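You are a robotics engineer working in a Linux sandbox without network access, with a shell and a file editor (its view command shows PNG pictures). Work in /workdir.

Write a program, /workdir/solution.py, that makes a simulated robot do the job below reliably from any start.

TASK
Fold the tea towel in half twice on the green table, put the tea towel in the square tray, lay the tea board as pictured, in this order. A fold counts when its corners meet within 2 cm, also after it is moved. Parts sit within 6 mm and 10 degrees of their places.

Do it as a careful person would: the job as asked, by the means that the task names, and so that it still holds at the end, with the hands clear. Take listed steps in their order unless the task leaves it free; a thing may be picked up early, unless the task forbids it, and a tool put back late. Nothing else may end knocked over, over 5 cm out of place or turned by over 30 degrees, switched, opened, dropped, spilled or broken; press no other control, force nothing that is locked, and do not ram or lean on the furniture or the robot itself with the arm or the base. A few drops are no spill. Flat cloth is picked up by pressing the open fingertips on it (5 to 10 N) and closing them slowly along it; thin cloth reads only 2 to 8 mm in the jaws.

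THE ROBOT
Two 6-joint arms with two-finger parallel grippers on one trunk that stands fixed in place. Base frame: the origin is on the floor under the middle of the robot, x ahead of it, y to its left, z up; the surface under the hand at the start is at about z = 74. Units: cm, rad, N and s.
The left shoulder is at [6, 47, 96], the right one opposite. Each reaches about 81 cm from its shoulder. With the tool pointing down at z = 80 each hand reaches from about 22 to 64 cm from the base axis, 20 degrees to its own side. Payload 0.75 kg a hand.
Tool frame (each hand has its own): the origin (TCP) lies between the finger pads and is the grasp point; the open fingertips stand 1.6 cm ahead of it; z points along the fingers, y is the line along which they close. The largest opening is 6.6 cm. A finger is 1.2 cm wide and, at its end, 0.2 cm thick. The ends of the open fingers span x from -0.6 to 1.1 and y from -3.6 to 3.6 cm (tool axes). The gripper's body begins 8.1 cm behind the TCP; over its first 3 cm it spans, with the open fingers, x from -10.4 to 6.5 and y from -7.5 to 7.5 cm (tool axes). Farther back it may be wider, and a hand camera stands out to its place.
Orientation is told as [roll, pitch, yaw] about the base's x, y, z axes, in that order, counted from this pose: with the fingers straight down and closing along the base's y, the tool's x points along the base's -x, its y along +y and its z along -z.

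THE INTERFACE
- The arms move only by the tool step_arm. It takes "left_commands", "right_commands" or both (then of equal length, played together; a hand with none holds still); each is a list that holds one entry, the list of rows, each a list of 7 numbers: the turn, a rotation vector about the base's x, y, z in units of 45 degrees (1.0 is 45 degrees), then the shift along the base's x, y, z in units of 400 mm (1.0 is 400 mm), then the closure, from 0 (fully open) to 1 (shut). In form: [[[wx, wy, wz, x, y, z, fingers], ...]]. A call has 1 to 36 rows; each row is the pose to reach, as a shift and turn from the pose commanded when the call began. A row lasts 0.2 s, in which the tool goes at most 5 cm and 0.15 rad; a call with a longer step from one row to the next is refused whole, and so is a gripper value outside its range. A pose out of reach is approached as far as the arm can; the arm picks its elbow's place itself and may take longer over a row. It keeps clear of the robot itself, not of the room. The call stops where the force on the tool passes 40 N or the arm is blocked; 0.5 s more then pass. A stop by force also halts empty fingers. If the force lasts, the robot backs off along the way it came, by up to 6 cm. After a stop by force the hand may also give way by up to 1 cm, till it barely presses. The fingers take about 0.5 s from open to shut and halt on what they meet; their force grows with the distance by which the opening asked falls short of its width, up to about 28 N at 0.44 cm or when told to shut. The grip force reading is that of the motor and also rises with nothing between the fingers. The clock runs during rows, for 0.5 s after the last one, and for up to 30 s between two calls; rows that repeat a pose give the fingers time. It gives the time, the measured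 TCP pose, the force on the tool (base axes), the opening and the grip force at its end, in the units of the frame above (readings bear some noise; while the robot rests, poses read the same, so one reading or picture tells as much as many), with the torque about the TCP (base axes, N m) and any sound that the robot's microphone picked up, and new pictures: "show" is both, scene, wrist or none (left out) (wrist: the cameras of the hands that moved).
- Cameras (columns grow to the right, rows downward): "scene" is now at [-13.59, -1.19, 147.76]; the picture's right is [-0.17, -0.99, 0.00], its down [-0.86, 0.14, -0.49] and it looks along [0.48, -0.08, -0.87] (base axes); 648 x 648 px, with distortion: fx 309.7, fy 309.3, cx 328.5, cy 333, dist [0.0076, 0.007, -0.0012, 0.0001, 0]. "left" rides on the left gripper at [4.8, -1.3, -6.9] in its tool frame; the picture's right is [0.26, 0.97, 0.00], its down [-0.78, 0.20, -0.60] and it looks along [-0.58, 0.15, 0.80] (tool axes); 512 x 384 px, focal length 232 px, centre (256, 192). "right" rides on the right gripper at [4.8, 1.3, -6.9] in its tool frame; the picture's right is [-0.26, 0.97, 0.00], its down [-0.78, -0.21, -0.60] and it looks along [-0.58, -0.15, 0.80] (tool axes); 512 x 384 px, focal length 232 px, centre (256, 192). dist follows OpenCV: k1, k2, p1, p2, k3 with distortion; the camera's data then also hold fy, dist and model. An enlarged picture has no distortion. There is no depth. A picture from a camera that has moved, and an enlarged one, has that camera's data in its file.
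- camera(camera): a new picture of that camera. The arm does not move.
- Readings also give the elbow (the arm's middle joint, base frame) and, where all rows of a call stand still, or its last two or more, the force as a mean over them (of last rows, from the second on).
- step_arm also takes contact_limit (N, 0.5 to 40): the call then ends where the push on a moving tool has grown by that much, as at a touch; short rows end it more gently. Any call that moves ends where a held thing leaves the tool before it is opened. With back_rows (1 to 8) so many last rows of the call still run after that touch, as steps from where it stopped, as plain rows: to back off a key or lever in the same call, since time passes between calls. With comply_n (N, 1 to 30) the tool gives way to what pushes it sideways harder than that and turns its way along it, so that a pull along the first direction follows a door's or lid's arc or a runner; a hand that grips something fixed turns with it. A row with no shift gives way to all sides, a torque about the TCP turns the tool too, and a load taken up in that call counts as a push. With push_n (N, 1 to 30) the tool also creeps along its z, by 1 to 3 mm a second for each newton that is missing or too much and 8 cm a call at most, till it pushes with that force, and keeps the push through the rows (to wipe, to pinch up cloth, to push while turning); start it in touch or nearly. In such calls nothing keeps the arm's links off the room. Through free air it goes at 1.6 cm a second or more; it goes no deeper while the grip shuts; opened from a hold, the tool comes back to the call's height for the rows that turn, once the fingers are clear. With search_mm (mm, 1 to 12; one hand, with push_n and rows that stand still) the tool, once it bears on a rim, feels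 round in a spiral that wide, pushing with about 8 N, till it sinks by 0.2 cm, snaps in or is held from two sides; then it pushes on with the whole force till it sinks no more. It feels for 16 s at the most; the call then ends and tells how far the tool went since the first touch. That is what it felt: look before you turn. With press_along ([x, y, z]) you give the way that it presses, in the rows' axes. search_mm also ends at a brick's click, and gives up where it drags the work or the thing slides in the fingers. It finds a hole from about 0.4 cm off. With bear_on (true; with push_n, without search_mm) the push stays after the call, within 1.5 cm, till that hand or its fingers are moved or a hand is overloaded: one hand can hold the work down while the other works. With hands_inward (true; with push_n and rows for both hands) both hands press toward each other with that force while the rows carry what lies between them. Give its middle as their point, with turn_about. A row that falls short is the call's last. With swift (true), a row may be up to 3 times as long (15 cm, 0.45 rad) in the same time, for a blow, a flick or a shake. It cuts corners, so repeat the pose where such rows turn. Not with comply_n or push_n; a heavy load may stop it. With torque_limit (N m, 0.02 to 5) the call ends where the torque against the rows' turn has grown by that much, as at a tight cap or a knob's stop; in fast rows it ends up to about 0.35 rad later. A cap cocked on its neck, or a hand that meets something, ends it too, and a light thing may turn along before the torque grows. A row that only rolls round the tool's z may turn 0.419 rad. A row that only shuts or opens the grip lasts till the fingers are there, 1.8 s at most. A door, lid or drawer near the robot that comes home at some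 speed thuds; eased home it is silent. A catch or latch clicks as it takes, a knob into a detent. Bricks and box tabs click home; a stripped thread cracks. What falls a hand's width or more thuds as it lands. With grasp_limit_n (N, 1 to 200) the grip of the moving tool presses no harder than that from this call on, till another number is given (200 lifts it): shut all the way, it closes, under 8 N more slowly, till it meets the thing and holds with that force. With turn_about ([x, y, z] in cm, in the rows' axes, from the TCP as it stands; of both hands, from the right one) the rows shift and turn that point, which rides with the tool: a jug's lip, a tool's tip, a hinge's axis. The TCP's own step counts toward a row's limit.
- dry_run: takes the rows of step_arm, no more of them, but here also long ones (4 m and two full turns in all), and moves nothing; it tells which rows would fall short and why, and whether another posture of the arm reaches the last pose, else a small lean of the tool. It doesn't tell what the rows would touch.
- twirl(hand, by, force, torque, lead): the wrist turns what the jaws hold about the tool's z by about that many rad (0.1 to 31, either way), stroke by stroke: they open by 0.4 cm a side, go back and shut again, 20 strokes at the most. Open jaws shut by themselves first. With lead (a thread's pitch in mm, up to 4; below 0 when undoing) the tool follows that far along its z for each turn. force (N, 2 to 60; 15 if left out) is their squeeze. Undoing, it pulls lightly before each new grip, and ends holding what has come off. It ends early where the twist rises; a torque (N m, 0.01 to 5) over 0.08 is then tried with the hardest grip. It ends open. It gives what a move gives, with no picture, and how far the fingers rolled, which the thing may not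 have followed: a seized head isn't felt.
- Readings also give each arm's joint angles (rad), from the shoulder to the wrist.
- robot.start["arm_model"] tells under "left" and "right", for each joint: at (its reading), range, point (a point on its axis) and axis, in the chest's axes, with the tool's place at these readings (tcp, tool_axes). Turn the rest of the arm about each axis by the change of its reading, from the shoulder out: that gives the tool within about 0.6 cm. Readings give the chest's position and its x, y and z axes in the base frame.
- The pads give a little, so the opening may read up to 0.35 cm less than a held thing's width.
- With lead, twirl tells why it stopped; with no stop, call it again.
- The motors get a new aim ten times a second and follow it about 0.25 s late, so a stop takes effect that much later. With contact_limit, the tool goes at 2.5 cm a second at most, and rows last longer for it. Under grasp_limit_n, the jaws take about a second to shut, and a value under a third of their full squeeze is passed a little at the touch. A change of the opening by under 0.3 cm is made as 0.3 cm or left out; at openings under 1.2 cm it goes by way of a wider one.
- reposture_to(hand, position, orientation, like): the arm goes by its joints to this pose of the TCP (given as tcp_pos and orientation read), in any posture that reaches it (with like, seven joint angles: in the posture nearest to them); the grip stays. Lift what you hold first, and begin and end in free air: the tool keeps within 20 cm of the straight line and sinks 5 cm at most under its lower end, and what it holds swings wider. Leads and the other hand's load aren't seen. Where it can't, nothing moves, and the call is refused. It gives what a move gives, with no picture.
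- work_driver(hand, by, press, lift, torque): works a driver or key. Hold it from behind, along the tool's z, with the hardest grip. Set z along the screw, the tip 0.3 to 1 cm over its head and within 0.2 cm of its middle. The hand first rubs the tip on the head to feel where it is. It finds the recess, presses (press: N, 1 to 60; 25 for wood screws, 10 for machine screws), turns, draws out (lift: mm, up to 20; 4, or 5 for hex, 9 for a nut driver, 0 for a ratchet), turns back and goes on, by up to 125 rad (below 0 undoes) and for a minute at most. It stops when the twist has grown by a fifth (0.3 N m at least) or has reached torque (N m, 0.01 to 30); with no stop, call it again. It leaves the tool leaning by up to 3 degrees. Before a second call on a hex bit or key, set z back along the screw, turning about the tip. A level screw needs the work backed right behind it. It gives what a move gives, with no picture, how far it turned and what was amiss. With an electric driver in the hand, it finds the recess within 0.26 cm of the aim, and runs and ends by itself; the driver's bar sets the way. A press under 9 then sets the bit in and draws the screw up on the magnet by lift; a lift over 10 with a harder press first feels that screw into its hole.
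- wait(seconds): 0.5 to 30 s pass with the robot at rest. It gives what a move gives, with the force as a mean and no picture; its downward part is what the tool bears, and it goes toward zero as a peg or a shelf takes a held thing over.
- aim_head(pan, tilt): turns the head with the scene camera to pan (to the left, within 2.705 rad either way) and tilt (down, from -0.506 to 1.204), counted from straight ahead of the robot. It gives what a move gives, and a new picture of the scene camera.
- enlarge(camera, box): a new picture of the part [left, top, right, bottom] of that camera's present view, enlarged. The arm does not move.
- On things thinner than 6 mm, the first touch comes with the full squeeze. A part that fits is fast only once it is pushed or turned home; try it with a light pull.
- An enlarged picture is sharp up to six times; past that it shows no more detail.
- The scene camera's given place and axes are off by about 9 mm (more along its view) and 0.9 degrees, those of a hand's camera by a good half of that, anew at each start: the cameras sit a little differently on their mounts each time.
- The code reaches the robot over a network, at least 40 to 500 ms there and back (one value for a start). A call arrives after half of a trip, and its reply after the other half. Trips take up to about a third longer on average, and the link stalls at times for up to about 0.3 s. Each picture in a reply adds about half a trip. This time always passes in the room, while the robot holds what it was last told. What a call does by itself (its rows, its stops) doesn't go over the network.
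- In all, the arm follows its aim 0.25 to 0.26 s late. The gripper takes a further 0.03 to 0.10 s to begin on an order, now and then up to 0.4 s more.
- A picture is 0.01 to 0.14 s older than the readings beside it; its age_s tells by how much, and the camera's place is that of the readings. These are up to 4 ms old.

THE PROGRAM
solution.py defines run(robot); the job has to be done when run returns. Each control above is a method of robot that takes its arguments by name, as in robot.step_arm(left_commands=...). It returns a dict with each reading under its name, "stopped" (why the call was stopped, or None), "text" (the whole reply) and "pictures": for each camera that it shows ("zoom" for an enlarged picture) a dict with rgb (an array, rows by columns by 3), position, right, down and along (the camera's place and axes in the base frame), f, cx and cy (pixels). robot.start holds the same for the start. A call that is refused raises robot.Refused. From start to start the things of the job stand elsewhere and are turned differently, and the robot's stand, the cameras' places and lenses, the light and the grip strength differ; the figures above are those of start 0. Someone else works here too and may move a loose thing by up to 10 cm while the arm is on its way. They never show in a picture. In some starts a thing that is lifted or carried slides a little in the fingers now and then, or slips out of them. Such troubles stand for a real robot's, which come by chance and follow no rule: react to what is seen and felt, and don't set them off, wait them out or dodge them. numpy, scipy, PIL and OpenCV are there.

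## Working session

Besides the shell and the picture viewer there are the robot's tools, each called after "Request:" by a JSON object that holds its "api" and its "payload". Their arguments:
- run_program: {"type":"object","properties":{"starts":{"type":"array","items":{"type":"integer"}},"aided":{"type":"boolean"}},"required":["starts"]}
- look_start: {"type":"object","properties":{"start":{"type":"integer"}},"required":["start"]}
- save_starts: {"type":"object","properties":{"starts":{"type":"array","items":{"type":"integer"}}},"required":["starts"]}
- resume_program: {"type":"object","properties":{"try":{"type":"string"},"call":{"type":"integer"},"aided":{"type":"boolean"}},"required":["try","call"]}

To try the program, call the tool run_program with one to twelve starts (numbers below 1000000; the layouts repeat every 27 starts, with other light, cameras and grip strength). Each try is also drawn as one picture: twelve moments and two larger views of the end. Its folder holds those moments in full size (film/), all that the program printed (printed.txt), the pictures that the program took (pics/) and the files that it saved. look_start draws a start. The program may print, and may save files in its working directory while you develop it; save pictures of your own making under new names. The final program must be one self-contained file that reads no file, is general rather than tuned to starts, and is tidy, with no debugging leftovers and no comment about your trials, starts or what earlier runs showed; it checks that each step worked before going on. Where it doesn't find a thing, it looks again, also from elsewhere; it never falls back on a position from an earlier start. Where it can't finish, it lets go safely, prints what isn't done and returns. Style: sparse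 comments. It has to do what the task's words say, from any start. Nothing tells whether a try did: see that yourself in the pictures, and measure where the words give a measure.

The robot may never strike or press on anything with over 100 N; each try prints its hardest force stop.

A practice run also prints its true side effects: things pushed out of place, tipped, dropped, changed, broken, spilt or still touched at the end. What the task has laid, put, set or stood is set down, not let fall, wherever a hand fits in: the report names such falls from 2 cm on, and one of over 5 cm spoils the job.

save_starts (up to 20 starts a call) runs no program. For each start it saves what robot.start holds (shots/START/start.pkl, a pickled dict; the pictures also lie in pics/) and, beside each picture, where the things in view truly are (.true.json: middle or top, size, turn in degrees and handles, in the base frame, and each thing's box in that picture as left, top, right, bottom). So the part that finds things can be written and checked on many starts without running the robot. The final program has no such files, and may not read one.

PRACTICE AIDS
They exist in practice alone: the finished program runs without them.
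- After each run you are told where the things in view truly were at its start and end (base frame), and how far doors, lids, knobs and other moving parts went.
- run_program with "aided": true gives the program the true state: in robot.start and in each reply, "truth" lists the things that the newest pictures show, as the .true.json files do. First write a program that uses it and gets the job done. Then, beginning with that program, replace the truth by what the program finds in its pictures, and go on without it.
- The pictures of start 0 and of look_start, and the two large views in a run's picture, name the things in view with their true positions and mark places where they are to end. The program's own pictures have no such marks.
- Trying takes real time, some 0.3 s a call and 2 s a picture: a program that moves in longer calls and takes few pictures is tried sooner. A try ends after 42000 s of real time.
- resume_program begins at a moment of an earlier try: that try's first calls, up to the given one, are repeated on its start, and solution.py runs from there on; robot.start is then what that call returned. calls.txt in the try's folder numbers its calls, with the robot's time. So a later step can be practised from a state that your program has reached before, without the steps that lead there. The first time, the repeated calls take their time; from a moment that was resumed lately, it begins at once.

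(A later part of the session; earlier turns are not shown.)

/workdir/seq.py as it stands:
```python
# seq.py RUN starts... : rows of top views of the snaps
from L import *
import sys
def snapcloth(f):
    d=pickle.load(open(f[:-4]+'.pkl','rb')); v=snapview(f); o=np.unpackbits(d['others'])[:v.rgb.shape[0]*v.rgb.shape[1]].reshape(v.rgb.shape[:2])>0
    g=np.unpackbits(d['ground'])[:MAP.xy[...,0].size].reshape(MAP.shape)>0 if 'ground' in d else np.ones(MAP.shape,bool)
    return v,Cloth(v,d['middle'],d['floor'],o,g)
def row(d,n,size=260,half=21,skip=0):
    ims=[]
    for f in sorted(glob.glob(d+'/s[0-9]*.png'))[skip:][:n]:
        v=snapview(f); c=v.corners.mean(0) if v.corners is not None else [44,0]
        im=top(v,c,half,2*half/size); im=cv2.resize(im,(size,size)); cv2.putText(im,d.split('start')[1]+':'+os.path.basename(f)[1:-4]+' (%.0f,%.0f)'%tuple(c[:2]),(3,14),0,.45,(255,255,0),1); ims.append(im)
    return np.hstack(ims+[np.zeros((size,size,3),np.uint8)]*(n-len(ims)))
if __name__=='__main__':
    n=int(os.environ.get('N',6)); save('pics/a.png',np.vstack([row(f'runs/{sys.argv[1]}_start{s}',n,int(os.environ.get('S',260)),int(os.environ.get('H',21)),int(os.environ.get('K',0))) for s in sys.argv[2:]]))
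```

Request:
{"api": "run_program", "payload": {"starts": [34,37,38,40,42,43,45,46,47,49,31,66], "aided": true}}

```text
start 34: the program ran to its end; ended at 755 s after 509 calls; force stops 1, the hardest at 46 N; side effects: none; picture: runs/078_start34/film.png
truly, at the start (base frame, cm): tea towel middle [46.6, -6.9, 75.8], its own corners [[40.7, 0.4, 74.1], [41.5, -9.3, 74.1], [55.8, -15.5, 74.1], [55.4, 3.5, 74.1]], 34% lying open; green table top [53.8, 20.0, 74.0], turned 90.0 degrees; basket top [52.6, 26.5, 74.5], turned -90.0 degrees; bamboo tea board middle [37.1, -31.2, 75.1], turned -3.0 degrees; cup stand middle [27.8, 21.8, 74.6], turned 163.0 degrees; celadon cup middle [32.2, 34.8, 76.0], turned -74.0 degrees; cup stand middle [33.3, -6.7, 74.6], turned -144.0 degrees; celadon cup middle [54.4, 7.3, 76.0], turned 84.0 degrees; cup stand middle [25.6, 3.5, 74.6], turned 75.0 degrees; celadon cup middle [36.4, 8.6, 76.0], turned 90.0 degrees; small clay pot middle [74.1, -36.4, 76.8], turned -171.0 degrees; steel infuser middle [59.9, -40.0, 75.8], turned -9.0 degrees; clay lid middle [63.9, -26.7, 75.5], turned 17.0 degrees
truly, at the end (base frame, cm): tea towel middle [41.1, -0.1, 74.2], its own corners [[26.4, 6.3, 74.1], [55.0, 6.1, 74.1], [55.8, 6.4, 74.1], [27.3, 6.8, 74.2]], 50% lying open; green table top [53.8, 20.0, 74.0], turned 90.0 degrees; basket top [52.6, 26.6, 74.5], turned -90.0 degrees; bamboo tea board middle [37.1, -31.3, 75.1], turned -3.0 degrees; cup stand middle [31.7, -41.1, 76.2], turned -172.0 degrees; celadon cup middle [31.7, -41.0, 78.4], turned -115.0 degrees; cup stand middle [41.2, -41.5, 76.2], turned -174.0 degrees; celadon cup middle [36.8, -34.2, 78.4], turned -125.0 degrees; cup stand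 middle [36.9, -34.3, 76.2], turned -34.0 degrees; celadon cup middle [41.3, -41.4, 78.4], turned -30.0 degrees; small clay pot middle [37.9, -22.4, 78.4], turned -3.0 degrees; clay lid middle [37.6, -22.5, 82.1], turned 56.0 degrees; thumb nut middle [30.8, 43.0, 74.5], turned -90.0 degrees; thumb nut middle [30.8, 48.0, 74.5], turned -90.0 degrees; thumb nut middle [25.8, 43.0, 74.5], turned -90.0 degrees; thumb nut middle [25.8, 48.0, 74.5], turned -90.0 degrees
flat after 4 t 256.2
fold1 stage 1 1.0 T-A [0.9 0.5] U-B [0.8 0.3]
fold2 stage 1 1.0 T-A [0.9 0.5] U-B [0.8 0.3]
fold2 stage 1 1.0 T-A [0.9 0.5] U-B [0.8 0.3]
fold2 stage 1 1.0 T-A [0.9 0.5] U-B [0.8 0.3]
fold2 stage 1 1.0 T-A [0.9 0.5] U-B [0.8 0.3]
fold2 stage 1 1.0 T-A [0.9 0.5] U-B [0.8 0.3]
fold2 stage 1 1.0 T-A [0.9 0.5] U-B [0.8 0.3]
enough

start 37: the program ran to its end; ended at 1310 s after 798 calls; force stops 2, the hardest at 46 N; side effects: none; picture: runs/078_start37/film.png
truly, at the start (base frame, cm): tea towel middle [51.6, -11.9, 75.8], its own corners [[45.7, -4.6, 74.1], [46.5, -14.3, 74.1], [60.8, -20.5, 74.1], [60.4, -1.5, 74.1]], 34% lying open; green table top [58.8, 15.0, 74.0], turned 90.0 degrees; basket top [58.6, 22.9, 74.5], turned -99.0 degrees; bamboo tea board middle [39.7, -35.9, 75.1], turned -1.0 degrees; cup stand middle [28.9, 29.6, 74.6], turned 87.0 degrees; celadon cup middle [37.3, 22.4, 76.0], turned -54.0 degrees; cup stand middle [38.2, 3.4, 74.6], turned 19.0 degrees; celadon cup middle [50.7, 0.6, 76.0], turned 53.0 degrees; cup stand middle [31.6, 12.9, 74.6], turned 42.0 degrees; celadon cup middle [30.2, -11.5, 76.0], turned 6.0 degrees; small clay pot middle [60.8, -44.8, 76.8], turned -56.0 degrees; steel infuser middle [68.2, -18.2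, 75.8], turned -86.0 degrees; clay lid middle [57.8, -28.8, 75.5], turned -35.0 degrees
truly, at the end (base frame, cm): tea towel middle [43.3, -6.4, 74.3], its own corners [[28.8, 0.5, 74.1], [57.2, 0.6, 74.1], [57.2, 0.4, 74.3], [28.9, -2.1, 74.3]], 49% lying open; green table top [58.8, 15.0, 74.0], turned 90.0 degrees; basket top [58.6, 22.9, 74.5], turned -99.0 degrees; bamboo tea board middle [39.7, -35.8, 75.1], turned -1.0 degrees; cup stand middle [34.9, -45.7, 76.2], turned 42.0 degrees; celadon cup middle [39.9, -39.0, 78.4], turned -134.0 degrees; cup stand middle [39.9, -38.9, 76.2], turned -52.0 degrees; celadon cup middle [34.7, -45.7, 78.4], turned 31.0 degrees; cup stand middle [44.0, -46.0, 76.2], turned 2.0 degrees; celadon cup middle [44.0, -46.0, 78.4], turned -53.0 degrees; small clay pot middle [40.0, -26.9, 78.4], turned 7.0 degrees; steel infuser middle [39.7, -26.8, 79.6], turned -18.0 degrees; clay lid middle [57.8, -28.8, 75.5], turned -35.0 degrees; thumb nut middle [30.8, 43.0, 74.5], turned -90.0 degrees; thumb nut middle [35.8, 43.0, 74.5], turned -90.0 degrees; cell clamp middle [32.8, 49.2, 74.4], turned -90.0 degrees
flat after 3 t 250.6
fold1 stage 0 2.6 T-A [ 0.1 -2.6] U-B [ 0.  -0.2]
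enough
trouble a infuser could not be put in its place

start 38: the program ran to its end; ended at 755 s after 450 calls; force stops 0; side effects: none; picture: runs/078_start38/film.png
truly, at the start (base frame, cm): tea towel middle [50.4, -11.1, 75.9], its own corners [[45.6, -2.1, 74.5], [49.8, -14.4, 74.1], [59.8, -16.9, 74.2], [54.0, -1.6, 74.1]], 33% lying open; green table top [58.8, 15.0, 74.0], turned 90.0 degrees; basket top [58.0, 20.2, 74.5], turned -2.0 degrees; bamboo tea board middle [41.8, -40.8, 75.1], turned -90.0 degrees; cup stand middle [29.6, 29.5, 74.6], turned -11.0 degrees; celadon cup middle [38.0, 29.3, 76.0], turned -83.0 degrees; cup stand middle [36.1, 15.8, 74.6], turned -62.0 degrees; celadon cup middle [36.3, 7.1, 76.0], turned -165.0 degrees; cup stand middle [36.0, -17.4, 74.6], turned 123.0 degrees; celadon cup middle [37.7, -2.4, 76.0], turned -136.0 degrees; small clay pot middle [63.0, -47.9, 76.8], turned 83.0 degrees; steel infuser middle [53.8, -24.8, 75.8], turned -105.0 degrees; clay lid middle [45.1, -25.2, 75.5], turned 70.0 degrees; square tray middle [58.0, 20.2, 75.5], turned -2.0 degrees; thumb nut middle [35.8, 38.0, 74.5], turned -90.0 degrees; thumb nut middle [30.8, 38.0, 74.5], turned -90.0 degrees
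truly, at the end (base frame, cm): tea towel middle [35.7, -12.3, 75.4], its own corners [[27.3, -9.6, 74.1], [43.6, -15.2, 74.5], [35.2, 1.2, 74.1], [47.9, -11.1, 74.1]], 30% lying open; green table top [58.8, 15.0, 74.0], turned 90.0 degrees; basket top [58.0, 20.2, 74.5], turned -2.0 degrees; bamboo tea board middle [41.9, -40.8, 75.1], turned -90.0 degrees; cup stand middle [31.8, -45.6, 76.2], turned -60.0 degrees; celadon cup middle [31.8, -45.7, 78.4], turned -172.0 degrees; cup stand middle [31.7, -36.1, 76.2], turned -151.0 degrees; celadon cup middle [38.8, -40.8, 78.4], turned 136.0 degrees; cup stand middle [38.9, -40.7, 76.2], turned 62.0 degrees; celadon cup middle [31.6, -36.2, 78.6], turned 173.0 degrees; small clay pot middle [50.6, -41.1, 78.4], turned -91.0 degrees; steel infuser middle [50.5, -40.8, 79.6], turned -116.0 degrees; clay lid middle [50.6, -40.9, 82.1], turned 50.0 degrees; thumb nut middle [30.8, 43.0, 74.5], turned -90.0 degrees; thumb nut middle [35.8, 43.0, 74.5], turned -90.0 degrees; cell clamp middle [32.8, 49.2, 74.4], turned -90.0 degrees
enough

start 40: the program ran to its end; ended at 1018 s after 609 calls; force stops 0; side effects: none; picture: runs/078_start40/film.png
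truly, at the start (base frame, cm): tea towel middle [54.6, -8.8, 75.4], its own corners [[50.2, -1.6, 74.1], [51.8, -10.6, 74.1], [62.6, -17.7, 74.3], [64.0, 1.9, 74.1]], 43% lying open; green table top [58.8, 20.0, 74.0], turned 90.0 degrees; basket top [61.5, 28.4, 74.5], turned -78.0 degrees; bamboo tea board middle [42.7, -31.5, 75.1], turned -79.0 degrees; cup stand middle [30.3, 34.3, 74.6], turned 171.0 degrees; celadon cup middle [43.4, 32.1, 76.0], turned -180.0 degrees; cup stand middle [40.2, 10.9, 74.6], turned 31.0 degrees; celadon cup middle [32.6, 22.8, 76.0], turned -145.0 degrees; cup stand middle [36.6, 1.8, 74.6], turned 81.0 degrees; celadon cup middle [39.2, -7.2, 76.0], turned 75.0 degrees; small clay pot middle [70.6, -42.0, 76.8], turned 163.0 degrees; steel infuser middle [52.3, 6.0, 75.8], turned 8.0 degrees; clay lid middle [65.0, -17.5, 75.5], turned -80.0 degrees; thumb nut middle [30.8, 43.0, 74.5], turned -90.0 degrees; thumb nut middle [35.8, 43.0, 74.5], turned -90.0 degrees; square tray middle [61.5, 28.4, 75.5], turned -78.0 degrees
truly, at the end (base frame, cm): tea towel middle [61.0, 29.8, 75.1], its own corners [[63.3, 38.8, 75.1], [63.6, 38.4, 74.6], [63.4, 38.5, 74.6], [63.2, 38.9, 74.7]], 26% lying open; green table top [58.8, 20.0, 74.0], turned 90.0 degrees; basket top [61.5, 28.4, 74.5], turned -78.0 degrees; bamboo tea board middle [42.7, -31.5, 75.1], turned -79.0 degrees; cup stand middle [33.8, -38.1, 76.2], turned 39.0 degrees; celadon cup middle [33.9, -38.3, 78.4], turned 104.0 degrees; cup stand middle [39.7, -32.0, 76.2], turned -19.0 degrees; celadon cup middle [32.1, -28.7, 78.4], turned 175.0 degrees; cup stand middle [32.0, -28.6, 76.2], turned 72.0 degrees; celadon cup middle [39.8, -32.1, 78.4], turned 46.0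 degrees; small clay pot middle [51.2, -30.0, 78.4], turned -79.0 degrees; steel infuser middle [51.1, -29.9, 79.6], turned -11.0 degrees; clay lid middle [51.0, -30.0, 82.1], turned -31.0 degrees; thumb nut middle [30.8, 43.0, 74.5], turned -90.0 degrees; thumb nut middle [30.8, 48.0, 74.5], turned -90.0 degrees; thumb nut middle [35.8, 43.0, 74.5], turned -90.0 degrees
flat after 6 t 329.2
fold1 stage 1 0.7 T-A [-0.6  0.4] U-B [-0.6  0.4]
fold2 stage 2 1.0 A(-0.3,-0.1,z0.9) T(-0.2,0.2,z0.4) U(0.0,0.0,z0.2) B(0.3,-0.1,z0.1) top 1.9
tray stage 3 0.7 A(0.0,0.2,z1.1) T(-0.0,0.3,z0.7) U(-0.1,-0.1,z0.6) B(0.1,-0.3,z0.6) top 3.1

start 42: the program ran to its end; ended at 1253 s after 879 calls; force stops 0; side effects: none; picture: runs/078_start42/film.png
truly, at the start (base frame, cm): tea towel middle [53.9, 1.4, 75.6], its own corners [[49.9, 7.5, 74.1], [52.6, -0.2, 74.1], [60.7, -12.5, 74.1], [58.5, 6.9, 74.1]], 32% lying open; green table top [58.8, 25.0, 74.0], turned 90.0 degrees; basket top [58.0, 32.9, 74.5], turned -98.0 degrees; bamboo tea board middle [43.8, -33.5, 75.1], turned -90.0 degrees; cup stand middle [51.4, 11.5, 74.6], turned -5.0 degrees; celadon cup middle [28.3, 35.5, 76.0], turned 162.0 degrees; cup stand middle [32.1, 7.1, 74.6], turned -8.0 degrees; celadon cup middle [39.3, -8.8, 76.0], turned -81.0 degrees; cup stand middle [29.1, 22.3, 74.6], turned -177.0 degrees; celadon cup middle [39.7, 26.7, 76.0], turned -110.0 degrees; small clay pot middle [70.7, -37.6, 76.8], turned 138.0 degrees; steel infuser middle [66.6, -17.4, 75.8], turned -67.0 degrees; clay lid middle [49.2, -12.6, 75.5], turned -69.0 degrees; square tray middle [58.0, 32.9, 75.5], turned -98.0 degrees; thumb nut middle [35.8, 48.0, 74.5], turned -90.0 degrees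; thumb nut middle [30.8, 48.0, 74.5], turned -90.0 degrees
truly, at the end (base frame, cm): tea towel middle [57.6, 33.1, 76.0], its own corners [[53.2, 40.3, 78.6], [61.2, 28.4, 74.6], [62.2, 27.3, 74.6], [56.5, 41.4, 78.2]], 24% lying open; green table top [58.8, 25.0, 74.0], turned 90.0 degrees; basket top [58.0, 32.9, 74.5], turned -98.0 degrees; bamboo tea board middle [43.8, -33.6, 75.1], turned -90.0 degrees; cup stand middle [33.8, -38.2, 76.2], turned 146.0 degrees; celadon cup middle [33.9, -38.1, 78.4], turned 90.0 degrees; cup stand middle [33.9, -28.7, 76.2], turned -37.0 degrees; celadon cup middle [34.1, -28.7, 78.4], turned -161.0 degrees; cup stand middle [41.0, -33.5, 76.2], turned 132.0 degrees; celadon cup middle [40.9, -33.4, 78.6], turned -159.0 degrees; small clay pot middle [52.7, -33.7, 78.4], turned -86.0 degrees; steel infuser middle [52.9, -33.4, 79.6], turned -37.0 degrees; clay lid middle [63.5, -40.7, 75.5], turned -99.0 degrees; thumb nut middle [30.8, 48.0, 74.5], turned -90.0 degrees; thumb nut middle [35.8, 48.0, 74.5], turned -90.0 degrees; thumb nut middle [30.8, 53.0, 74.5], turned -90.0 degrees
flat after 4 t 241.9
fold1 stage 1 1.1 T-A [0.5 1. ] U-B [0.5 0.1]
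fold2 stage 2 4.3 A(-2.1,-0.3,z1.9) T(-0.2,-1.9,z1.1) U(1.5,1.1,z0.1) B(1.0,1.1,z0.1) top 4.8
tray stage 0 16.3 A(-3.9,6.8,z4.6) T(-0.5,7.3,z4.2) U(2.6,-7.6,z0.6) B(1.8,-6.4,z0.6) top 5.3
enough
trouble a infuser could not be put in its place

start 43: the program ran to its end; ended at 912 s after 521 calls; force stops 0; side effects: none; picture: runs/078_start43/film.png
truly, at the start (base frame, cm): tea towel middle [55.6, -6.3, 76.0], its own corners [[49.2, 2.0, 74.1], [55.8, -7.5, 74.1], [65.2, -13.6, 74.1], [60.5, 2.3, 74.1]], 33% lying open; green table top [58.8, 15.0, 74.0], turned 90.0 degrees; basket top [58.8, 18.8, 74.5], turned -98.0 degrees; bamboo tea board middle [43.8, -43.5, 75.1], turned -90.0 degrees; cup stand middle [27.9, 31.1, 74.6], turned -21.0 degrees; celadon cup middle [40.1, 30.0, 76.0], turned 42.0 degrees; cup stand middle [37.1, 12.2, 74.6], turned -92.0 degrees; celadon cup middle [39.8, -2.8, 76.0], turned -88.0 degrees; cup stand middle [36.8, 21.1, 74.6], turned 76.0 degrees; celadon cup middle [35.3, -22.3, 76.0], turned -162.0 degrees; small clay pot middle [69.2, -44.0, 76.8], turned -40.0 degrees; steel infuser middle [44.2, -25.9, 75.8], turned 166.0 degrees; clay lid middle [55.0, -26.9, 75.5], turned 0.0 degrees
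truly, at the end (base frame, cm): tea towel middle [44.2, -6.0, 74.3], its own corners [[41.7, 7.7, 74.1], [25.9, -10.7, 74.5], [49.9, -25.3, 74.1], [61.6, -0.4, 74.1]], 87% lying open; green table top [58.8, 15.0, 74.0], turned 90.0 degrees; basket top [58.8, 18.8, 74.5], turned -98.0 degrees; bamboo tea board middle [43.5, -43.7, 75.1], turned -90.0 degrees; cup stand middle [33.9, -48.3, 76.4], turned -146.0 degrees; celadon cup middle [33.9, -48.4, 78.6], turned -55.0 degrees; cup stand middle [40.5, -43.4, 76.2], turned 137.0 degrees; celadon cup middle [33.7, -38.8, 78.4], turned -136.0 degrees; cup stand middle [33.6, -38.8, 76.2], turned 26.0 degrees; celadon cup middle [40.6, -43.5, 78.4], turned 167.0 degrees; small clay pot middle [52.1, -44.0, 78.4], turned -94.0 degrees; steel infuser middle [51.9, -43.9, 79.6], turned 132.0 degrees; clay lid middle [51.9, -43.9, 82.1], turned -19.0 degrees; thumb nut middle [30.8, 43.0, 74.5], turned -90.0 degrees; thumb nut middle [35.8, 43.0, 74.5], turned -90.0 degrees; cell clamp middle [32.8, 49.2, 74.4], turned -90.0 degrees
enough

start 45: the program ran to its end; ended at 660 s after 429 calls; force stops 1, the hardest at 47 N; side effects: none; picture: runs/078_start45/film.png
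truly, at the start (base frame, cm): tea towel middle [51.6, -11.9, 75.8], its own corners [[45.7, -4.6, 74.1], [46.5, -14.3, 74.1], [60.8, -20.5, 74.1], [60.4, -1.5, 74.1]], 34% lying open; green table top [58.8, 15.0, 74.0], turned 90.0 degrees; basket top [57.6, 12.7, 74.5], turned -12.0 degrees; bamboo tea board middle [41.9, -42.1, 75.1], turned -96.0 degrees; cup stand middle [65.3, 30.9, 74.6], turned -177.0 degrees; celadon cup middle [42.7, 30.9, 76.0], turned 112.0 degrees; cup stand middle [31.2, 27.1, 74.6], turned 148.0 degrees; celadon cup middle [40.7, 22.6, 76.0], turned -88.0 degrees; cup stand middle [37.8, -2.5, 74.6], turned -138.0 degrees; celadon cup middle [32.9, 12.2, 76.0], turned 33.0 degrees; small clay pot middle [71.8, -43.8, 76.8], turned 179.0 degrees; steel infuser middle [47.1, -21.9, 75.8], turned 56.0 degrees; clay lid middle [56.7, -25.6, 75.5], turned -26.0 degrees; square tray middle [57.6, 12.7, 75.5], turned -12.0 degrees
truly, at the end (base frame, cm): tea towel middle [42.2, -2.6, 74.4], its own corners [[27.4, 2.7, 74.1], [55.6, 2.0, 77.1], [55.9, 1.8, 77.4], [28.0, 3.9, 74.2]], 48% lying open; green table top [58.8, 15.0, 74.0], turned 90.0 degrees; basket top [57.6, 12.7, 74.5], turned -12.0 degrees; bamboo tea board middle [42.0, -42.1, 75.1], turned -96.0 degrees; cup stand middle [31.4, -45.8, 76.2], turned 113.0 degrees; celadon cup middle [31.2, -45.6, 78.6], turned -40.0 degrees; cup stand middle [32.5, -36.2, 76.2], turned 178.0 degrees; celadon cup middle [32.4, -36.3, 78.6], turned -129.0 degrees; cup stand middle [39.2, -41.9, 76.2], turned 151.0 degrees; celadon cup middle [39.2, -41.8, 78.4], turned 24.0 degrees; small clay pot middle [50.8, -43.1, 78.4], turned -96.0 degrees; steel infuser middle [50.8, -42.7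, 79.6], turned 36.0 degrees; clay lid middle [50.7, -42.7, 82.1], turned -36.0 degrees; thumb nut middle [30.8, 43.0, 74.5], turned -90.0 degrees; thumb nut middle [35.8, 43.0, 74.5], turned -90.0 degrees; cell clamp middle [32.8, 49.2, 74.4], turned -90.0 degrees
flat after 4 t 222.3
fold1 stage 0 1.3 T-A [0.6 1.2] U-B [ 0.3 -0.2]
enough

start 46: the program ran to its end; ended at 1300 s after 907 calls; force stops 0; side effects: none; picture: runs/078_start46/film.png
truly, at the start (base frame, cm): tea towel middle [48.0, -13.6, 75.9], its own corners [[43.5, -6.2, 74.3], [43.5, -15.6, 74.1], [57.7, -18.9, 74.2], [52.9, -2.9, 74.1]], 34% lying open; green table top [58.8, 15.0, 74.0], turned 90.0 degrees; basket top [57.2, 22.1, 74.5], turned -106.0 degrees; bamboo tea board middle [46.2, -44.4, 75.1], turned -90.0 degrees; cup stand middle [29.6, 26.3, 74.6], turned -86.0 degrees; celadon cup middle [37.8, 27.5, 76.0], turned -26.0 degrees; cup stand middle [36.0, -12.2, 74.6], turned -176.0 degrees; celadon cup middle [51.2, 0.3, 76.0], turned 95.0 degrees; cup stand middle [59.7, 3.0, 74.6], turned 25.0 degrees; celadon cup middle [30.5, 15.0, 76.0], turned -142.0 degrees; small clay pot middle [79.9, -44.4, 76.8], turned -89.0 degrees; steel infuser middle [67.1, -14.0, 75.8], turned -115.0 degrees; clay lid middle [30.6, -21.7, 75.5], turned 29.0 degrees; square tray middle [57.2, 22.1, 75.5], turned -106.0 degrees; thumb nut middle [30.8, 38.0, 74.5], turned -90.0 degrees; thumb nut middle [35.8, 38.0, 74.5], turned -90.0 degrees
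truly, at the end (base frame, cm): tea towel middle [43.3, -3.1, 74.3], its own corners [[29.2, 3.2, 74.1], [57.4, 3.4, 74.1], [57.6, 3.2, 74.2], [28.9, 3.9, 74.4]], 50% lying open; green table top [58.8, 15.0, 74.0], turned 90.0 degrees; basket top [57.2, 22.1, 74.5], turned -106.0 degrees; bamboo tea board middle [46.2, -44.4, 75.1], turned -90.0 degrees; cup stand middle [35.9, -39.6, 76.2], turned 144.0 degrees; celadon cup middle [35.9, -49.1, 78.4], turned -128.0 degrees; cup stand middle [43.1, -44.4, 76.2], turned 134.0 degrees; celadon cup middle [35.9, -39.7, 78.4], turned -55.0 degrees; cup stand middle [36.0, -49.1, 76.2], turned -4.0 degrees; celadon cup middle [42.9, -44.5, 78.4], turned -162.0 degrees; small clay pot middle [81.2, -44.1, 76.8], turned -88.0 degrees; steel infuser middle [39.9, -23.0, 75.8], turned -91.0 degrees; clay lid middle [35.6, -29.5, 75.5], turned 14.0 degrees; thumb nut middle [30.8, 43.0, 74.5], turned -90.0 degrees; cell clamp middle [32.8, 49.2, 74.4], turned -90.0 degrees; thumb nut middle [35.8, 43.0, 74.5], turned -90.0 degrees
flat after 9 t 375.6
fold1 stage 1 0.8 T-A [-0.3  0.7] U-B [ 0.2 -0.2]
fold2 stage 1 0.8 T-A [-0.3  0.7] U-B [ 0.2 -0.2]
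fold2 stage 1 0.8 T-A [-0.3  0.7] U-B [ 0.2 -0.2]
fold2 stage 1 0.8 T-A [-0.3  0.7] U-B [ 0.2 -0.2]
fold2 stage 1 0.8 T-A [-0.3  0.7] U-B [ 0.2 -0.2]
fold2 stage 1 0.8 T-A [-0.3  0.7] U-B [ 0.2 -0.2]
fold2 stage 1 0.8 T-A [-0.3  0.7] U-B [ 0.2 -0.2]
enough
trouble a pot could not be put in its place

start 47: the program ran to its end; ended at 1288 s after 731 calls; force stops 0; side effects: none; picture: runs/078_start47/film.png
truly, at the start (base frame, cm): tea towel middle [56.0, -8.3, 75.8], its own corners [[49.8, -0.1, 74.1], [57.2, -8.1, 74.1], [66.0, -15.5, 74.2], [59.8, -0.2, 74.1]], 33% lying open; green table top [63.8, 20.0, 74.0], turned 90.0 degrees; basket top [63.0, 20.8, 74.5], turned -90.0 degrees; bamboo tea board middle [48.8, -38.5, 75.1], turned -90.0 degrees; cup stand middle [33.0, 36.2, 74.6], turned -61.0 degrees; celadon cup middle [63.9, 39.6, 76.0], turned -4.0 degrees; cup stand middle [41.2, 8.5, 74.6], turned 147.0 degrees; celadon cup middle [38.1, -12.8, 76.0], turned -111.0 degrees; cup stand middle [31.5, 15.2, 74.6], turned -83.0 degrees; celadon cup middle [44.7, 32.9, 76.0], turned 148.0 degrees; small clay pot middle [77.8, -39.7, 76.8], turned -13.0 degrees; steel infuser middle [64.7, -20.9, 75.8], turned 93.0 degrees; clay lid middle [50.0, -18.1, 75.5], turned -1.0 degrees; thumb nut middle [35.8, 43.0, 74.5], turned -90.0 degrees; square tray middle [63.0, 20.8, 75.5], turned -90.0 degrees; thumb nut middle [40.8, 43.0, 74.5], turned -90.0 degrees
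truly, at the end (base frame, cm): tea towel middle [45.7, -5.9, 74.3], its own corners [[60.2, 0.5, 74.1], [59.7, 0.8, 74.2], [31.4, 0.9, 74.1], [31.3, -0.6, 74.1]], 50% lying open; green table top [63.8, 20.0, 74.0], turned 90.0 degrees; basket top [63.0, 20.8, 74.5], turned -90.0 degrees; bamboo tea board middle [48.6, -38.4, 75.1], turned -90.0 degrees; cup stand middle [38.6, -43.2, 76.2], turned 179.0 degrees; celadon cup middle [38.6, -43.2, 78.4], turned -104.0 degrees; cup stand middle [45.7, -38.3, 76.2], turned 39.0 degrees; celadon cup middle [46.0, -38.4, 78.4], turned 139.0 degrees; cup stand middle [38.6, -33.6, 76.2], turned 167.0 degrees; celadon cup middle [38.8, -33.6, 78.4], turned 69.0 degrees; small clay pot middle [81.7, -40.9, 76.8], turned 41.0 degrees; steel infuser middle [49.5, -23.6, 75.8], turned 104.0 degrees; clay lid middle [56.8, -23.7, 75.5], turned -13.0 degrees; thumb nut middle [35.8, 43.0, 74.5], turned -90.0 degrees; thumb nut middle [35.8, 48.0, 74.5], turned -90.0 degrees; thumb nut middle [40.8, 43.0, 74.5], turned -90.0 degrees
flat after 9 t 440.4
fold1 stage 1 1.5 T-A [0.1 1.5] U-B [-0.5  0.3]
fold2 stage 1 1.5 T-A [0.1 1.5] U-B [-0.5  0.3]
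fold2 stage 1 1.5 T-A [0.1 1.5] U-B [-0.5  0.3]
fold2 stage 1 1.5 T-A [0.1 1.5] U-B [-0.5  0.3]
fold2 stage 1 1.5 T-A [0.1 1.5] U-B [-0.5  0.3]
fold2 stage 1 1.5 T-A [0.1 1.5] U-B [-0.5  0.3]
fold2 stage 1 1.5 T-A [0.1 1.5] U-B [-0.5  0.3]
enough
trouble a pot could not be put in its place

start 49: the program ran to its end; ended at 568 s after 401 calls; force stops 0; side effects: none; picture: runs/078_start49/film.png
truly, at the start (base frame, cm): tea towel middle [57.1, -16.1, 75.8], its own corners [[47.4, -6.0, 75.2], [54.4, -19.2, 74.1], [65.5, -24.9, 74.1], [65.2, -6.9, 74.1]], 37% lying open; green table top [58.8, 10.0, 74.0], turned 90.0 degrees; basket top [66.1, 16.2, 74.5], turned 171.0 degrees; bamboo tea board middle [43.8, -48.5, 75.1], turned -90.0 degrees; cup stand middle [29.0, 27.2, 74.6], turned -100.0 degrees; celadon cup middle [40.1, 27.6, 76.0], turned -81.0 degrees; cup stand middle [46.4, 18.6, 74.6], turned 20.0 degrees; celadon cup middle [32.0, -5.8, 76.0], turned 93.0 degrees; cup stand middle [37.6, 14.2, 74.6], turned 165.0 degrees; celadon cup middle [44.9, -1.1, 76.0], turned -65.0 degrees; small clay pot middle [67.1, -51.0, 76.8], turned -71.0 degrees; steel infuser middle [55.4, -34.5, 75.8], turned 82.0 degrees; clay lid middle [64.9, -37.9, 75.5], turned -69.0 degrees; thumb nut middle [35.8, 33.0, 74.5], turned -90.0 degrees; thumb nut middle [30.8, 33.0, 74.5], turned -90.0 degrees; circuit board middle [43.8, 35.5, 75.0], turned -90.0 degrees
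truly, at the end (base frame, cm): tea towel middle [41.3, -6.9, 74.4], its own corners [[26.2, -1.5, 74.1], [54.8, -0.6, 74.2], [56.1, -0.2, 74.1], [27.5, 0.1, 74.2]], 50% lying open; green table top [58.8, 10.0, 74.0], turned 90.0 degrees; basket top [66.3, 17.3, 74.5], turned 167.0 degrees; bamboo tea board middle [42.3, -49.4, 75.1], turned -90.0 degrees; cup stand middle [32.2, -44.7, 76.2], turned -149.0 degrees; celadon cup middle [40.1, 27.6, 76.0], turned -81.0 degrees; cup stand middle [32.3, -54.3, 76.2], turned -151.0 degrees; celadon cup middle [39.6, -49.2, 78.6], turned 84.0 degrees; cup stand middle [39.5, -49.3, 76.2], turned 139.0 degrees; celadon cup middle [52.1, 24.9, 76.0], turned -45.0 degrees; small clay pot middle [67.1, -51.0, 76.8], turned -71.0 degrees; steel infuser middle [55.4, -34.5, 75.8], turned 82.0 degrees; clay lid middle [64.9, -37.9, 75.5], turned -69.0 degrees; cell clamp middle [32.8, 44.2, 74.4], turned -90.0 degrees; cell clamp middle [32.8, 49.0, 74.4], turned -90.0 degrees; thumb nut middle [30.8, 38.0, 74.5], turned -90.0 degrees
flat after 5 t 208.8
fold1 stage 0 2.1 T-A [1.3 1.6] U-B [1.3 0.4]
enough
trouble a cup could not be put in its place

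start 31: the program ran to its end; ended at 1799 s after 1011 calls; force stops 2, the hardest at 42 N; side effects: none; picture: runs/078_start31/film.png
truly, at the start (base frame, cm): tea towel middle [46.6, 3.1, 75.8], its own corners [[40.7, 10.4, 74.1], [41.5, 0.7, 74.1], [55.8, -5.5, 74.1], [55.4, 13.5, 74.1]], 34% lying open; green table top [53.8, 30.0, 74.0], turned 90.0 degrees; basket top [41.5, 38.1, 74.5], turned -85.0 degrees; bamboo tea board middle [40.7, -20.4, 75.1], turned 92.0 degrees; cup stand middle [22.6, 33.6, 74.6], turned 172.0 degrees; celadon cup middle [60.9, 22.3, 76.0], turned 113.0 degrees; cup stand middle [31.6, 6.0, 74.6], turned 159.0 degrees; celadon cup middle [52.8, 20.5, 76.0], turned -7.0 degrees; cup stand middle [29.8, 16.6, 74.6], turned -100.0 degrees; celadon cup middle [39.4, 17.8, 76.0], turned 163.0 degrees; small clay pot middle [72.2, -31.2, 76.8], turned 138.0 degrees; steel infuser middle [44.8, -39.0, 75.8], turned -159.0 degrees; clay lid middle [60.8, -14.1, 75.5], turned -99.0 degrees; square tray middle [41.5, 38.1, 75.5], turned -85.0 degrees
truly, at the end (base frame, cm): tea towel middle [39.2, 9.4, 74.2], its own corners [[53.2, 16.4, 74.3], [24.6, 15.2, 74.5], [25.0, 15.9, 74.5], [53.7, 16.0, 74.1]], 52% lying open; green table top [53.8, 30.0, 74.0], turned 90.0 degrees; basket top [41.5, 38.1, 74.5], turned -85.0 degrees; bamboo tea board middle [41.0, -20.3, 75.1], turned 92.0 degrees; cup stand middle [43.9, -20.2, 76.2], turned -108.0 degrees; celadon cup middle [44.0, -20.2, 78.4], turned 22.0 degrees; cup stand middle [51.2, -24.7, 76.2], turned 128.0 degrees; celadon cup middle [51.2, -24.7, 78.4], turned -146.0 degrees; cup stand middle [50.7, -15.3, 76.2], turned -160.0 degrees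; celadon cup middle [50.7, -15.3, 78.4], turned 126.0 degrees; small clay pot middle [59.3, 27.1, 76.8], turned 80.0 degrees; steel infuser middle [44.8, -39.0, 75.8], turned -159.0 degrees; clay lid middle [59.7, -32.9, 75.5], turned -108.0 degrees; thumb nut middle [30.8, 53.0, 74.5], turned -90.0 degrees; thumb nut middle [25.8, 53.0, 74.5], turned -90.0 degrees; square tray middle [41.5, 38.1, 75.5], turned -85.0 degrees
flat after 4 t 301.1
fold1 stage 1 0.8 T-A [-0.4 -0.7] U-B [-0.5  0.4]
fold2 stage 1 0.8 T-A [-0.4 -0.7] U-B [-0.5  0.4]
fold2 stage 1 0.8 T-A [-0.4 -0.7] U-B [-0.5  0.4]
fold2 stage 1 0.8 T-A [-0.4 -0.7] U-B [-0.5  0.4]
fold2 stage 1 0.8 T-A [-0.4 -0.7] U-B [-0.5  0.4]
fold2 stage 1 0.8 T-A [-0.4 -0.7] U-B [-0.5  0.4]
fold2 stage 1 0.8 T-A [-0.4 -0.7] U-B [-0.5  0.4]
enough
trouble a pot could not be put in its place

start 66: the program ran to its end; ended at 1267 s after 845 calls; force stops 0; side effects: none; picture: runs/078_start66/film.png
truly, at the start (base frame, cm): tea towel middle [51.9, -4.1, 75.9], its own corners [[40.7, 2.4, 74.1], [49.9, -7.1, 74.1], [60.6, -13.7, 74.1], [59.0, 7.4, 74.1]], 41% lying open; green table top [58.8, 20.0, 74.0], turned 90.0 degrees; basket top [60.7, 28.7, 74.5], turned -91.0 degrees; bamboo tea board middle [45.1, -38.1, 75.1], turned -93.0 degrees; cup stand middle [30.6, 36.6, 74.6], turned -101.0 degrees; celadon cup middle [43.6, 34.9, 76.0], turned -97.0 degrees; cup stand middle [42.5, 22.1, 74.6], turned 40.0 degrees; celadon cup middle [44.8, 10.2, 76.0], turned -109.0 degrees; cup stand middle [30.8, 19.5, 74.6], turned -65.0 degrees; celadon cup middle [34.9, 2.4, 76.0], turned -146.0 degrees; small clay pot middle [77.4, -43.6, 76.8], turned -147.0 degrees; steel infuser middle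 [60.8, -20.6, 75.8], turned 132.0 degrees; clay lid middle [47.4, -21.7, 75.5], turned -87.0 degrees; square tray middle [60.7, 28.7, 75.5], turned -91.0 degrees; thumb nut middle [35.8, 43.0, 74.5], turned -90.0 degrees; thumb nut middle [30.8, 43.0, 74.5], turned -90.0 degrees
truly, at the end (base frame, cm): tea towel middle [41.6, -9.2, 74.2], its own corners [[27.2, -3.6, 74.1], [55.8, -2.1, 74.1], [55.9, -2.7, 74.2], [27.2, -2.7, 74.3]], 50% lying open; green table top [58.8, 20.0, 74.0], turned 90.0 degrees; basket top [60.7, 28.7, 74.5], turned -91.0 degrees; bamboo tea board middle [45.1, -38.1, 75.1], turned -93.0 degrees; cup stand middle [34.7, -42.3, 76.2], turned -170.0 degrees; celadon cup middle [34.8, -42.3, 78.4], turned 164.0 degrees; cup stand middle [35.5, -32.7, 76.2], turned -31.0 degrees; celadon cup middle [35.5, -32.8, 78.4], turned -170.0 degrees; cup stand middle [42.2, -37.8, 76.2], turned -105.0 degrees; celadon cup middle [42.3, -37.9, 78.4], turned 144.0 degrees; small clay pot middle [54.1, -38.6, 78.5], turned -95.0 degrees; steel infuser middle [53.8, -38.3, 79.7], turned 112.0 degrees; clay lid middle [37.4, -22.0, 75.5], turned -77.0 degrees; thumb nut middle [30.8, 43.0, 74.5], turned -90.0 degrees; thumb nut middle [30.8, 48.0, 74.5], turned -90.0 degrees; thumb nut middle [35.8, 43.0, 74.5], turned -90.0 degrees
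flat after 4 t 201.5
fold1 stage 1 0.9 T-A [0.  0.9] U-B [ 0.1 -0.6]
fold2 stage 1 0.9 T-A [0.  0.9] U-B [ 0.1 -0.6]
fold2 stage 1 0.9 T-A [0.  0.9] U-B [ 0.1 -0.6]
fold2 stage 1 0.9 T-A [0.  0.9] U-B [ 0.1 -0.6]
fold2 stage 1 0.9 T-A [0.  0.9] U-B [ 0.1 -0.6]
fold2 stage 1 0.9 T-A [0.  0.9] U-B [ 0.1 -0.6]
fold2 stage 1 0.9 T-A [0.  0.9] U-B [ 0.1 -0.6]
enough
trouble a pot could not be put in its place
```

```bash
cd /workdir; for s in 34 46 47 31 66; do echo == $s; grep -n -E "turning|fold_again|halving|@ stage|zone|scene " runs/078_start$s/log.txt | cut -c1-260 | head -12; done
```

```text
== 34
7:scene [ 37.33 -31.34   6.23] [53.2  26.81  1.58] [('pot', array([ 74.6 , -36.36]), np.float64(1.0)), ('cup stand', array([25.76,  3.32]), np.float64(0.95)), ('cup stand', array([27.92, 21.68]), np.float64(0.94)), ('cup stand', array([33.48, -6.84]), np.float
9:zone [43.6  0. ]
70:   halving right 23.125947032027234 (array([41.3,  0. ]), 'right', 0.15, 0.2)
71:   halving left 25.098010110380528 (array([39.3,  0. ]), 'left', 0.15, 0.2)
78:   @ stage 1 A(26.6,6.2,z0.1) T(27.5,6.7,z0.2) U(56.0,6.3,z0.1) B(55.2,6.0,z0.1) [-0.2 14.1  0.2 15.4] 0.5 0.6 ev 0.73 corners [[26.6, 6.7], [27.2, -7.3], [55.5, -7.7], [56.3, 6.7]]
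80:   turning inf [[26.6, 6.7], [27.2, -7.3], [55.5, -7.8], [56.2, 6.3]]
95:#176-211 t=345.9 rt=1542 fold_again  -> None
99:   @ stage 1 A(26.6,6.2,z0.1) T(27.5,6.7,z0.2) U(56.0,6.3,z0.1) B(55.2,6.0,z0.1) [-0.2 14.1  0.2 15.4] 0.5 0.6 ev 0.74 corners [[26.6, 6.7], [27.2, -7.3], [55.5, -7.7], [56.2, 6.7]]
101:   turning inf [[26.6, 6.7], [27.2, -7.3], [55.5, -7.8], [56.2, 6.3]]
102:#217-217 t=352.4 rt=1561 fold_again  -> None
106:   @ stage 1 A(26.6,6.2,z0.1) T(27.5,6.7,z0.2) U(56.0,6.3,z0.1) B(55.2,6.0,z0.1) [-0.2 14.1  0.2 15.4] 0.5 0.6 ev 0.74 corners [[26.7, 6.7], [27.2, -7.3], [55.5, -7.7], [56.3, 6.7]]
108:   turning inf [[26.6, 6.7], [27.2, -7.3], [55.5, -7.8], [56.2, 6.3]]
== 46
7:scene [ 46.16 -44.6    4.71] [58.29 22.05  1.28] [('pot', array([ 79.88, -44.68]), np.float64(1.0)), ('cup stand', array([ 36.24, -12.44]), np.float64(0.99)), ('cup stand', array([60.04,  2.64]), np.float64(0.99)), ('cup stand', array([30.08, 26.16]), np.flo
9:zone [44.  -7.2]
110:   halving right 22.968124597672784 (array([43.7, -3.2]), 'right', 0.4, 0.2)
111:   halving left 26.970884141775255 (array([39.7, -1.2]), 'left', 0.15, 0.2)
118:   @ stage 1 A(29.2,3.0,z0.1) T(28.9,3.7,z0.4) U(57.6,3.0,z0.2) B(57.4,3.2,z0.1) [-0.2 14.3  0.1 14.4] 0.4 0.6 ev 0.42 corners [[29.7, 4.2], [29.1, -9.8], [57.7, -11.2], [58.4, 3.2]]
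120:   turning inf [[29.6, 3.8], [29.2, -10.1], [57.8, -11.1], [58.2, 3.0]]
128:#267-283 t=463.3 rt=2365 fold_again  -> None
139:   @ stage 1 A(29.2,3.0,z0.1) T(28.9,3.7,z0.4) U(57.6,3.0,z0.2) B(57.4,3.2,z0.1) [-0.2 14.4  0.1 14.4] 0.4 0.6 ev 0.44 corners [[29.7, 4.2], [29.1, -9.8], [57.7, -11.2], [58.4, 3.2]]
141:   turning inf [[29.6, 3.8], [29.2, -10.1], [57.8, -11.1], [58.2, 3.0]]
142:#306-306 t=491.6 rt=2432 fold_again  -> None
146:   @ stage 1 A(29.2,3.0,z0.1) T(28.9,3.7,z0.4) U(57.6,3.0,z0.2) B(57.4,3.2,z0.1) [-0.2 14.4  0.1 14.4] 0.4 0.6 ev 0.43 corners [[29.7, 4.2], [29.1, -9.8], [57.7, -11.2], [58.4, 3.2]]
148:   turning inf [[29.6, 3.8], [29.2, -10.1], [57.8, -11.1], [58.2, 3.0]]
== 47
7:scene [ 49.12 -38.58   4.71] [64.   21.12  1.57] [('pot', array([ 77.88, -39.72]), np.float64(1.0)), ('cup stand', array([31.96, 15.16]), np.float64(0.99)), ('cup stand', array([33.44, 36.16]), np.float64(0.99)), ('cup stand', array([41.68,  8.4 ]), np.float
9:zone [48.4 -7.6]
103:   halving right 13.929824341313363 (array([46.1, -5.6]), 'right', 0.4, 0.2)
110:   @ stage 1 A(31.6,-0.7,z0.1) T(31.7,0.8,z0.1) U(60.0,0.7,z0.2) B(60.5,0.4,z0.1) [ 0.3 13.7 -0.4 14.5] 0.8 1.0 ev 0.57 corners [[31.8, 1.0], [32.5, -13.5], [60.5, -12.3], [60.5, 1.6]]
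112:   turning inf [[31.7, 1.0], [32.6, -13.4], [60.5, -13.0], [60.5, 0.8]]
113:#252-252 t=485.0 rt=2420 fold_again  -> None
117:   @ stage 1 A(31.6,-0.7,z0.1) T(31.7,0.8,z0.1) U(60.0,0.7,z0.2) B(60.5,0.4,z0.1) [ 0.3 13.7 -0.4 14.5] 0.8 1.0 ev 0.57 corners [[31.8, 1.0], [32.5, -13.5], [60.5, -12.3], [60.5, 1.6]]
119:   turning inf [[31.7, 1.0], [32.6, -13.4], [60.5, -13.0], [60.5, 0.8]]
120:#258-258 t=490.7 rt=2438 fold_again  -> None
124:   @ stage 1 A(31.6,-0.7,z0.1) T(31.7,0.8,z0.1) U(60.0,0.7,z0.2) B(60.5,0.4,z0.1) [ 0.3 13.7 -0.4 14.5] 0.8 1.0 ev 0.57 corners [[31.8, 1.0], [32.5, -13.5], [60.5, -12.3], [60.5, 1.6]]
126:   turning inf [[31.7, 1.0], [32.6, -13.4], [60.5, -13.0], [60.5, 0.8]]
127:#264-264 t=496.5 rt=2456 fold_again  -> None
== 31
7:scene [ 40.73 -20.32   1.6 ] [42.11 38.62  1.66] [('pot', array([ 72.4 , -31.32]), np.float64(1.0)), ('cup stand', array([31.72,  6.12]), np.float64(0.99)), ('cup stand', array([30.  , 16.72]), np.float64(0.99)), ('infuser', array([ 44.8 , -38.96]), np.float
9:zone [44.   7.6]
82:   halving right 24.462945077788678 (array([39.7,  1.6]), 'right', 0.15, 0.2)
83:   halving left 23.11155983947412 (array([39.7,  9.6]), 'left', 0.15, 0.2)
90:   @ stage 1 A(25.0,16.0,z0.5) T(24.6,15.3,z0.5) U(53.2,16.5,z0.3) B(53.7,16.1,z0.1) [-0.3 14.   0.  14.9] 1.0 1.4 ev 0.55 corners [[24.8, 16.3], [25.5, 2.3], [53.7, 2.3], [53.9, 16.6]]
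92:   turning inf [[24.7, 16.1], [25.5, 2.4], [53.8, 2.3], [53.8, 16.5]]
107:#208-240 t=419.6 rt=2003 fold_again  -> None
118:   @ stage 1 A(25.0,16.0,z0.5) T(24.6,15.3,z0.5) U(53.2,16.5,z0.3) B(53.7,16.1,z0.1) [-0.3 14.   0.  14.9] 0.9 1.4 ev 0.55 corners [[24.7, 16.3], [25.5, 2.3], [53.8, 2.3], [53.8, 16.6]]
120:   turning inf [[24.7, 16.1], [25.5, 2.5], [53.8, 2.3], [53.8, 16.5]]
128:#262-278 t=475.1 rt=2113 fold_again  -> None
139:   @ stage 1 A(25.0,16.0,z0.5) T(24.6,15.3,z0.5) U(53.2,16.5,z0.3) B(53.7,16.1,z0.1) [-0.3 14.   0.  14.9] 1.0 1.4 ev 0.55 corners [[24.7, 16.3], [25.5, 2.3], [53.7, 2.3], [53.9, 16.6]]
141:   turning inf [[24.7, 16.1], [25.5, 2.4], [53.8, 2.3], [53.8, 16.5]]
== 66
7:scene [ 45.1  -37.87   4.67] [61.07 29.44  1.56] [('pot', array([ 77.6 , -43.08]), np.float64(1.0)), ('cup stand', array([30.76, 19.76]), np.float64(0.95)), ('cup stand', array([42.44, 22.32]), np.float64(0.95)), ('infuser', array([ 60.8 , -20.32]), np.float
9:zone [44.  -0.4]
61:   halving right 16.71572683584429 (array([41.7, -8.4]), 'right', 0.15, 0.2)
62:   halving left 23.176322210387458 (array([43.7,  1.6]), 'left', 0.4, 0.2)
69:   @ stage 1 A(27.2,-3.4,z0.1) T(27.2,-2.5,z0.3) U(55.9,-2.5,z0.2) B(55.8,-1.9,z0.1) [ 0.1 14.4 -0.1 14.5] 0.4 0.7 ev 0.70 corners [[27.4, -2.3], [27.5, -16.7], [56.1, -15.8], [56.1, -1.7]]
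71:   turning inf [[27.3, -2.5], [27.5, -16.4], [56.2, -16.0], [56.0, -1.7]]
86:#149-181 t=314.3 rt=1572 fold_again  -> None
90:   @ stage 1 A(27.2,-3.4,z0.1) T(27.2,-2.5,z0.3) U(55.9,-2.5,z0.2) B(55.8,-1.9,z0.1) [ 0.1 14.4 -0.1 14.4] 0.5 0.8 ev 0.70 corners [[27.4, -2.3], [27.4, -16.6], [56.1, -15.8], [56.0, -1.7]]
92:   turning inf [[27.3, -2.5], [27.6, -16.4], [56.2, -16.0], [56.0, -1.7]]
93:#187-187 t=320.8 rt=1591 fold_again  -> None
97:   @ stage 1 A(27.2,-3.4,z0.1) T(27.2,-2.5,z0.3) U(55.9,-2.5,z0.2) B(55.8,-1.9,z0.1) [ 0.1 14.4 -0.1 14.5] 0.4 0.7 ev 0.70 corners [[27.4, -2.3], [27.5, -16.7], [56.1, -15.8], [56.1, -1.7]]
99:   turning inf [[27.3, -2.5], [27.6, -16.4], [56.2, -16.0], [56.0, -1.7]]
```

```bash
cd /workdir && cat dry.py; cat d10.py; cat L.py; ls runs/078_start34 | head -50
```

```text
# dry runs of Folder steps on saved states with a teleporting rig
from L import *
import time,sys
from seq import snapcloth
class FakeRig(Rig):
    def __init__(s):
        s.closure={h:0. for h in HANDS}; s.P={h:(PARK[h],tool(bearing(h,PARK[h]))) for h in HANDS}; s.worst=0; s.rows=0
    def pose(s,h): return s.P[h]
    def opening(s,h): return max(0.4,JAW*(1-s.closure[h]))
    def play(s,tracks,**o):
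        for h,r in tracks.items():
            s.P[h]=r[-1][:2]; s.closure[h]=r[-1][2]; s.worst=max(s.worst,*(strain(h,p,a) for p,a,_ in r))
        s.rows+=len(r)
def folder(path):
    d=pickle.load(open(path,'rb')); scene=Scene.__new__(Scene); scene.__dict__.update(d['scene']); rig=scene.rig=FakeRig()
    scene.loose,scene.laid=[[Thing(KINDS[k],f,y,p) for k,f,y,p in d[n]] for n in('loose','laid')]
    F=Folder.__new__(Folder); F.rig,F.scene,F.porter=rig,scene,Porter(rig,scene); F.place=d['place']; F.home=F.place-2.3*AHEAD; F.map_room()
    f=os.path.dirname(path)+'/s%03d.png'%(d['n']-1); v,cl=snapcloth(f); F.prepare=lambda *a:cl
    return F,cl,v
def states(run,s): return sorted(glob.glob(f'runs/{run}_start{s}/st*.pkl'),key=lambda p:int(p.split('/st')[-1][:-4]))
from dry import *
for st in ('075_start41/st154','075_start68/st145','075_start30/st213','075_start12/st137','075_start21/st155'):
    F,cl,v=folder(f'runs/{st}.pkl')
    F.look=lambda *a,**k:cl; F.porter.lost={k:0 for k in KINDS}; F.porter.clear=lambda a:print('clear',[t.kind.name for t in F.porter.standing_in(a)])
    t=time.time(); print(st,F.stage(cl), F.plan_turning(np.array([*cl.end(-1), *cl.end(1)[::-1]]))[0],F.fold_again(cl), F.rig.worst, F.rig.rows,time.time()-t)
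F,cl,v=folder('runs/077_start41/st251.pkl'); print(F.stage(cl),F.to_tray(cl), F.rig.worst, F.rig.rows)
F,cl,v=folder('runs/077_start41/st300.pkl'); print(F.stage(cl),cl.middle,F.scene.tray)
import glob,json,pickle,os
exec(''.join(open(f).read() for f in sorted(glob.glob('/workdir/src/*.py'))))
np.set_printoptions(linewidth=200,suppress=True,precision=2)
def load(f):
    p=json.load(open(f[:-4]+'.json')); p['rgb']=cv2.imread(f)[...,::-1].copy(); return View.of(p)
def save(f,rgb): cv2.imwrite(f,np.ascontiguousarray(rgb[...,::-1]))
def asview(d): return View(d['rgb'],d['f'],d['centre'],d['position'],d['axes'])
def rig_of(d):
    c=pickle.load(open(d+'/calib.pkl','rb')); r=Rig.__new__(Rig); r.errors=c['errors']; r.head_errors=c['head']; r.mount=c['mount']; r.green={k:load(d+f'/pics/000_{k}.png').table_colour() for k in ('scene','left','right')}; return r,c
def snapview(f):
    d=pickle.load(open(f[:-4]+'.pkl','rb')); v=View(cv2.imread(f)[...,::-1].copy(),d['f'],d['centre'],d['position'],d['axes'],d['green']); v.corners=d['corners']; return v
def top(v,c,half=19,step=.04,z=TABLE+.1,marks=()):
    g=Grid(np.array(c[:2])-half,np.array(c[:2])+half-step/2,step); im=np.ascontiguousarray(g.rectify(v,v.rgb,z))
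    for k,p in enumerate(marks):
        i,j=g.index(p); cv2.circle(im,(int(j),int(i)),4,(255,0,0),1)
    return np.ascontiguousarray(im[::-1,::-1])
calib.pkl
calls.txt
film
film.png
log.txt
pics
printed.txt
s093.pkl
s093.png
s106.pkl
s106.png
s131.pkl
s131.png
s144.pkl
s144.png
s157.pkl
s157.png
s175.pkl
s175.png
s216.pkl
s216.png
s222.pkl
s222.png
s228.pkl
s228.png
s234.pkl
s234.png
s240.pkl
s240.png
s246.pkl
s246.png
solution.py
st094.pkl
st107.pkl
st132.pkl
st145.pkl
st158.pkl
st176.pkl
st217.pkl
st223.pkl
st229.pkl
st235.pkl
st241.pkl
st247.pkl
```

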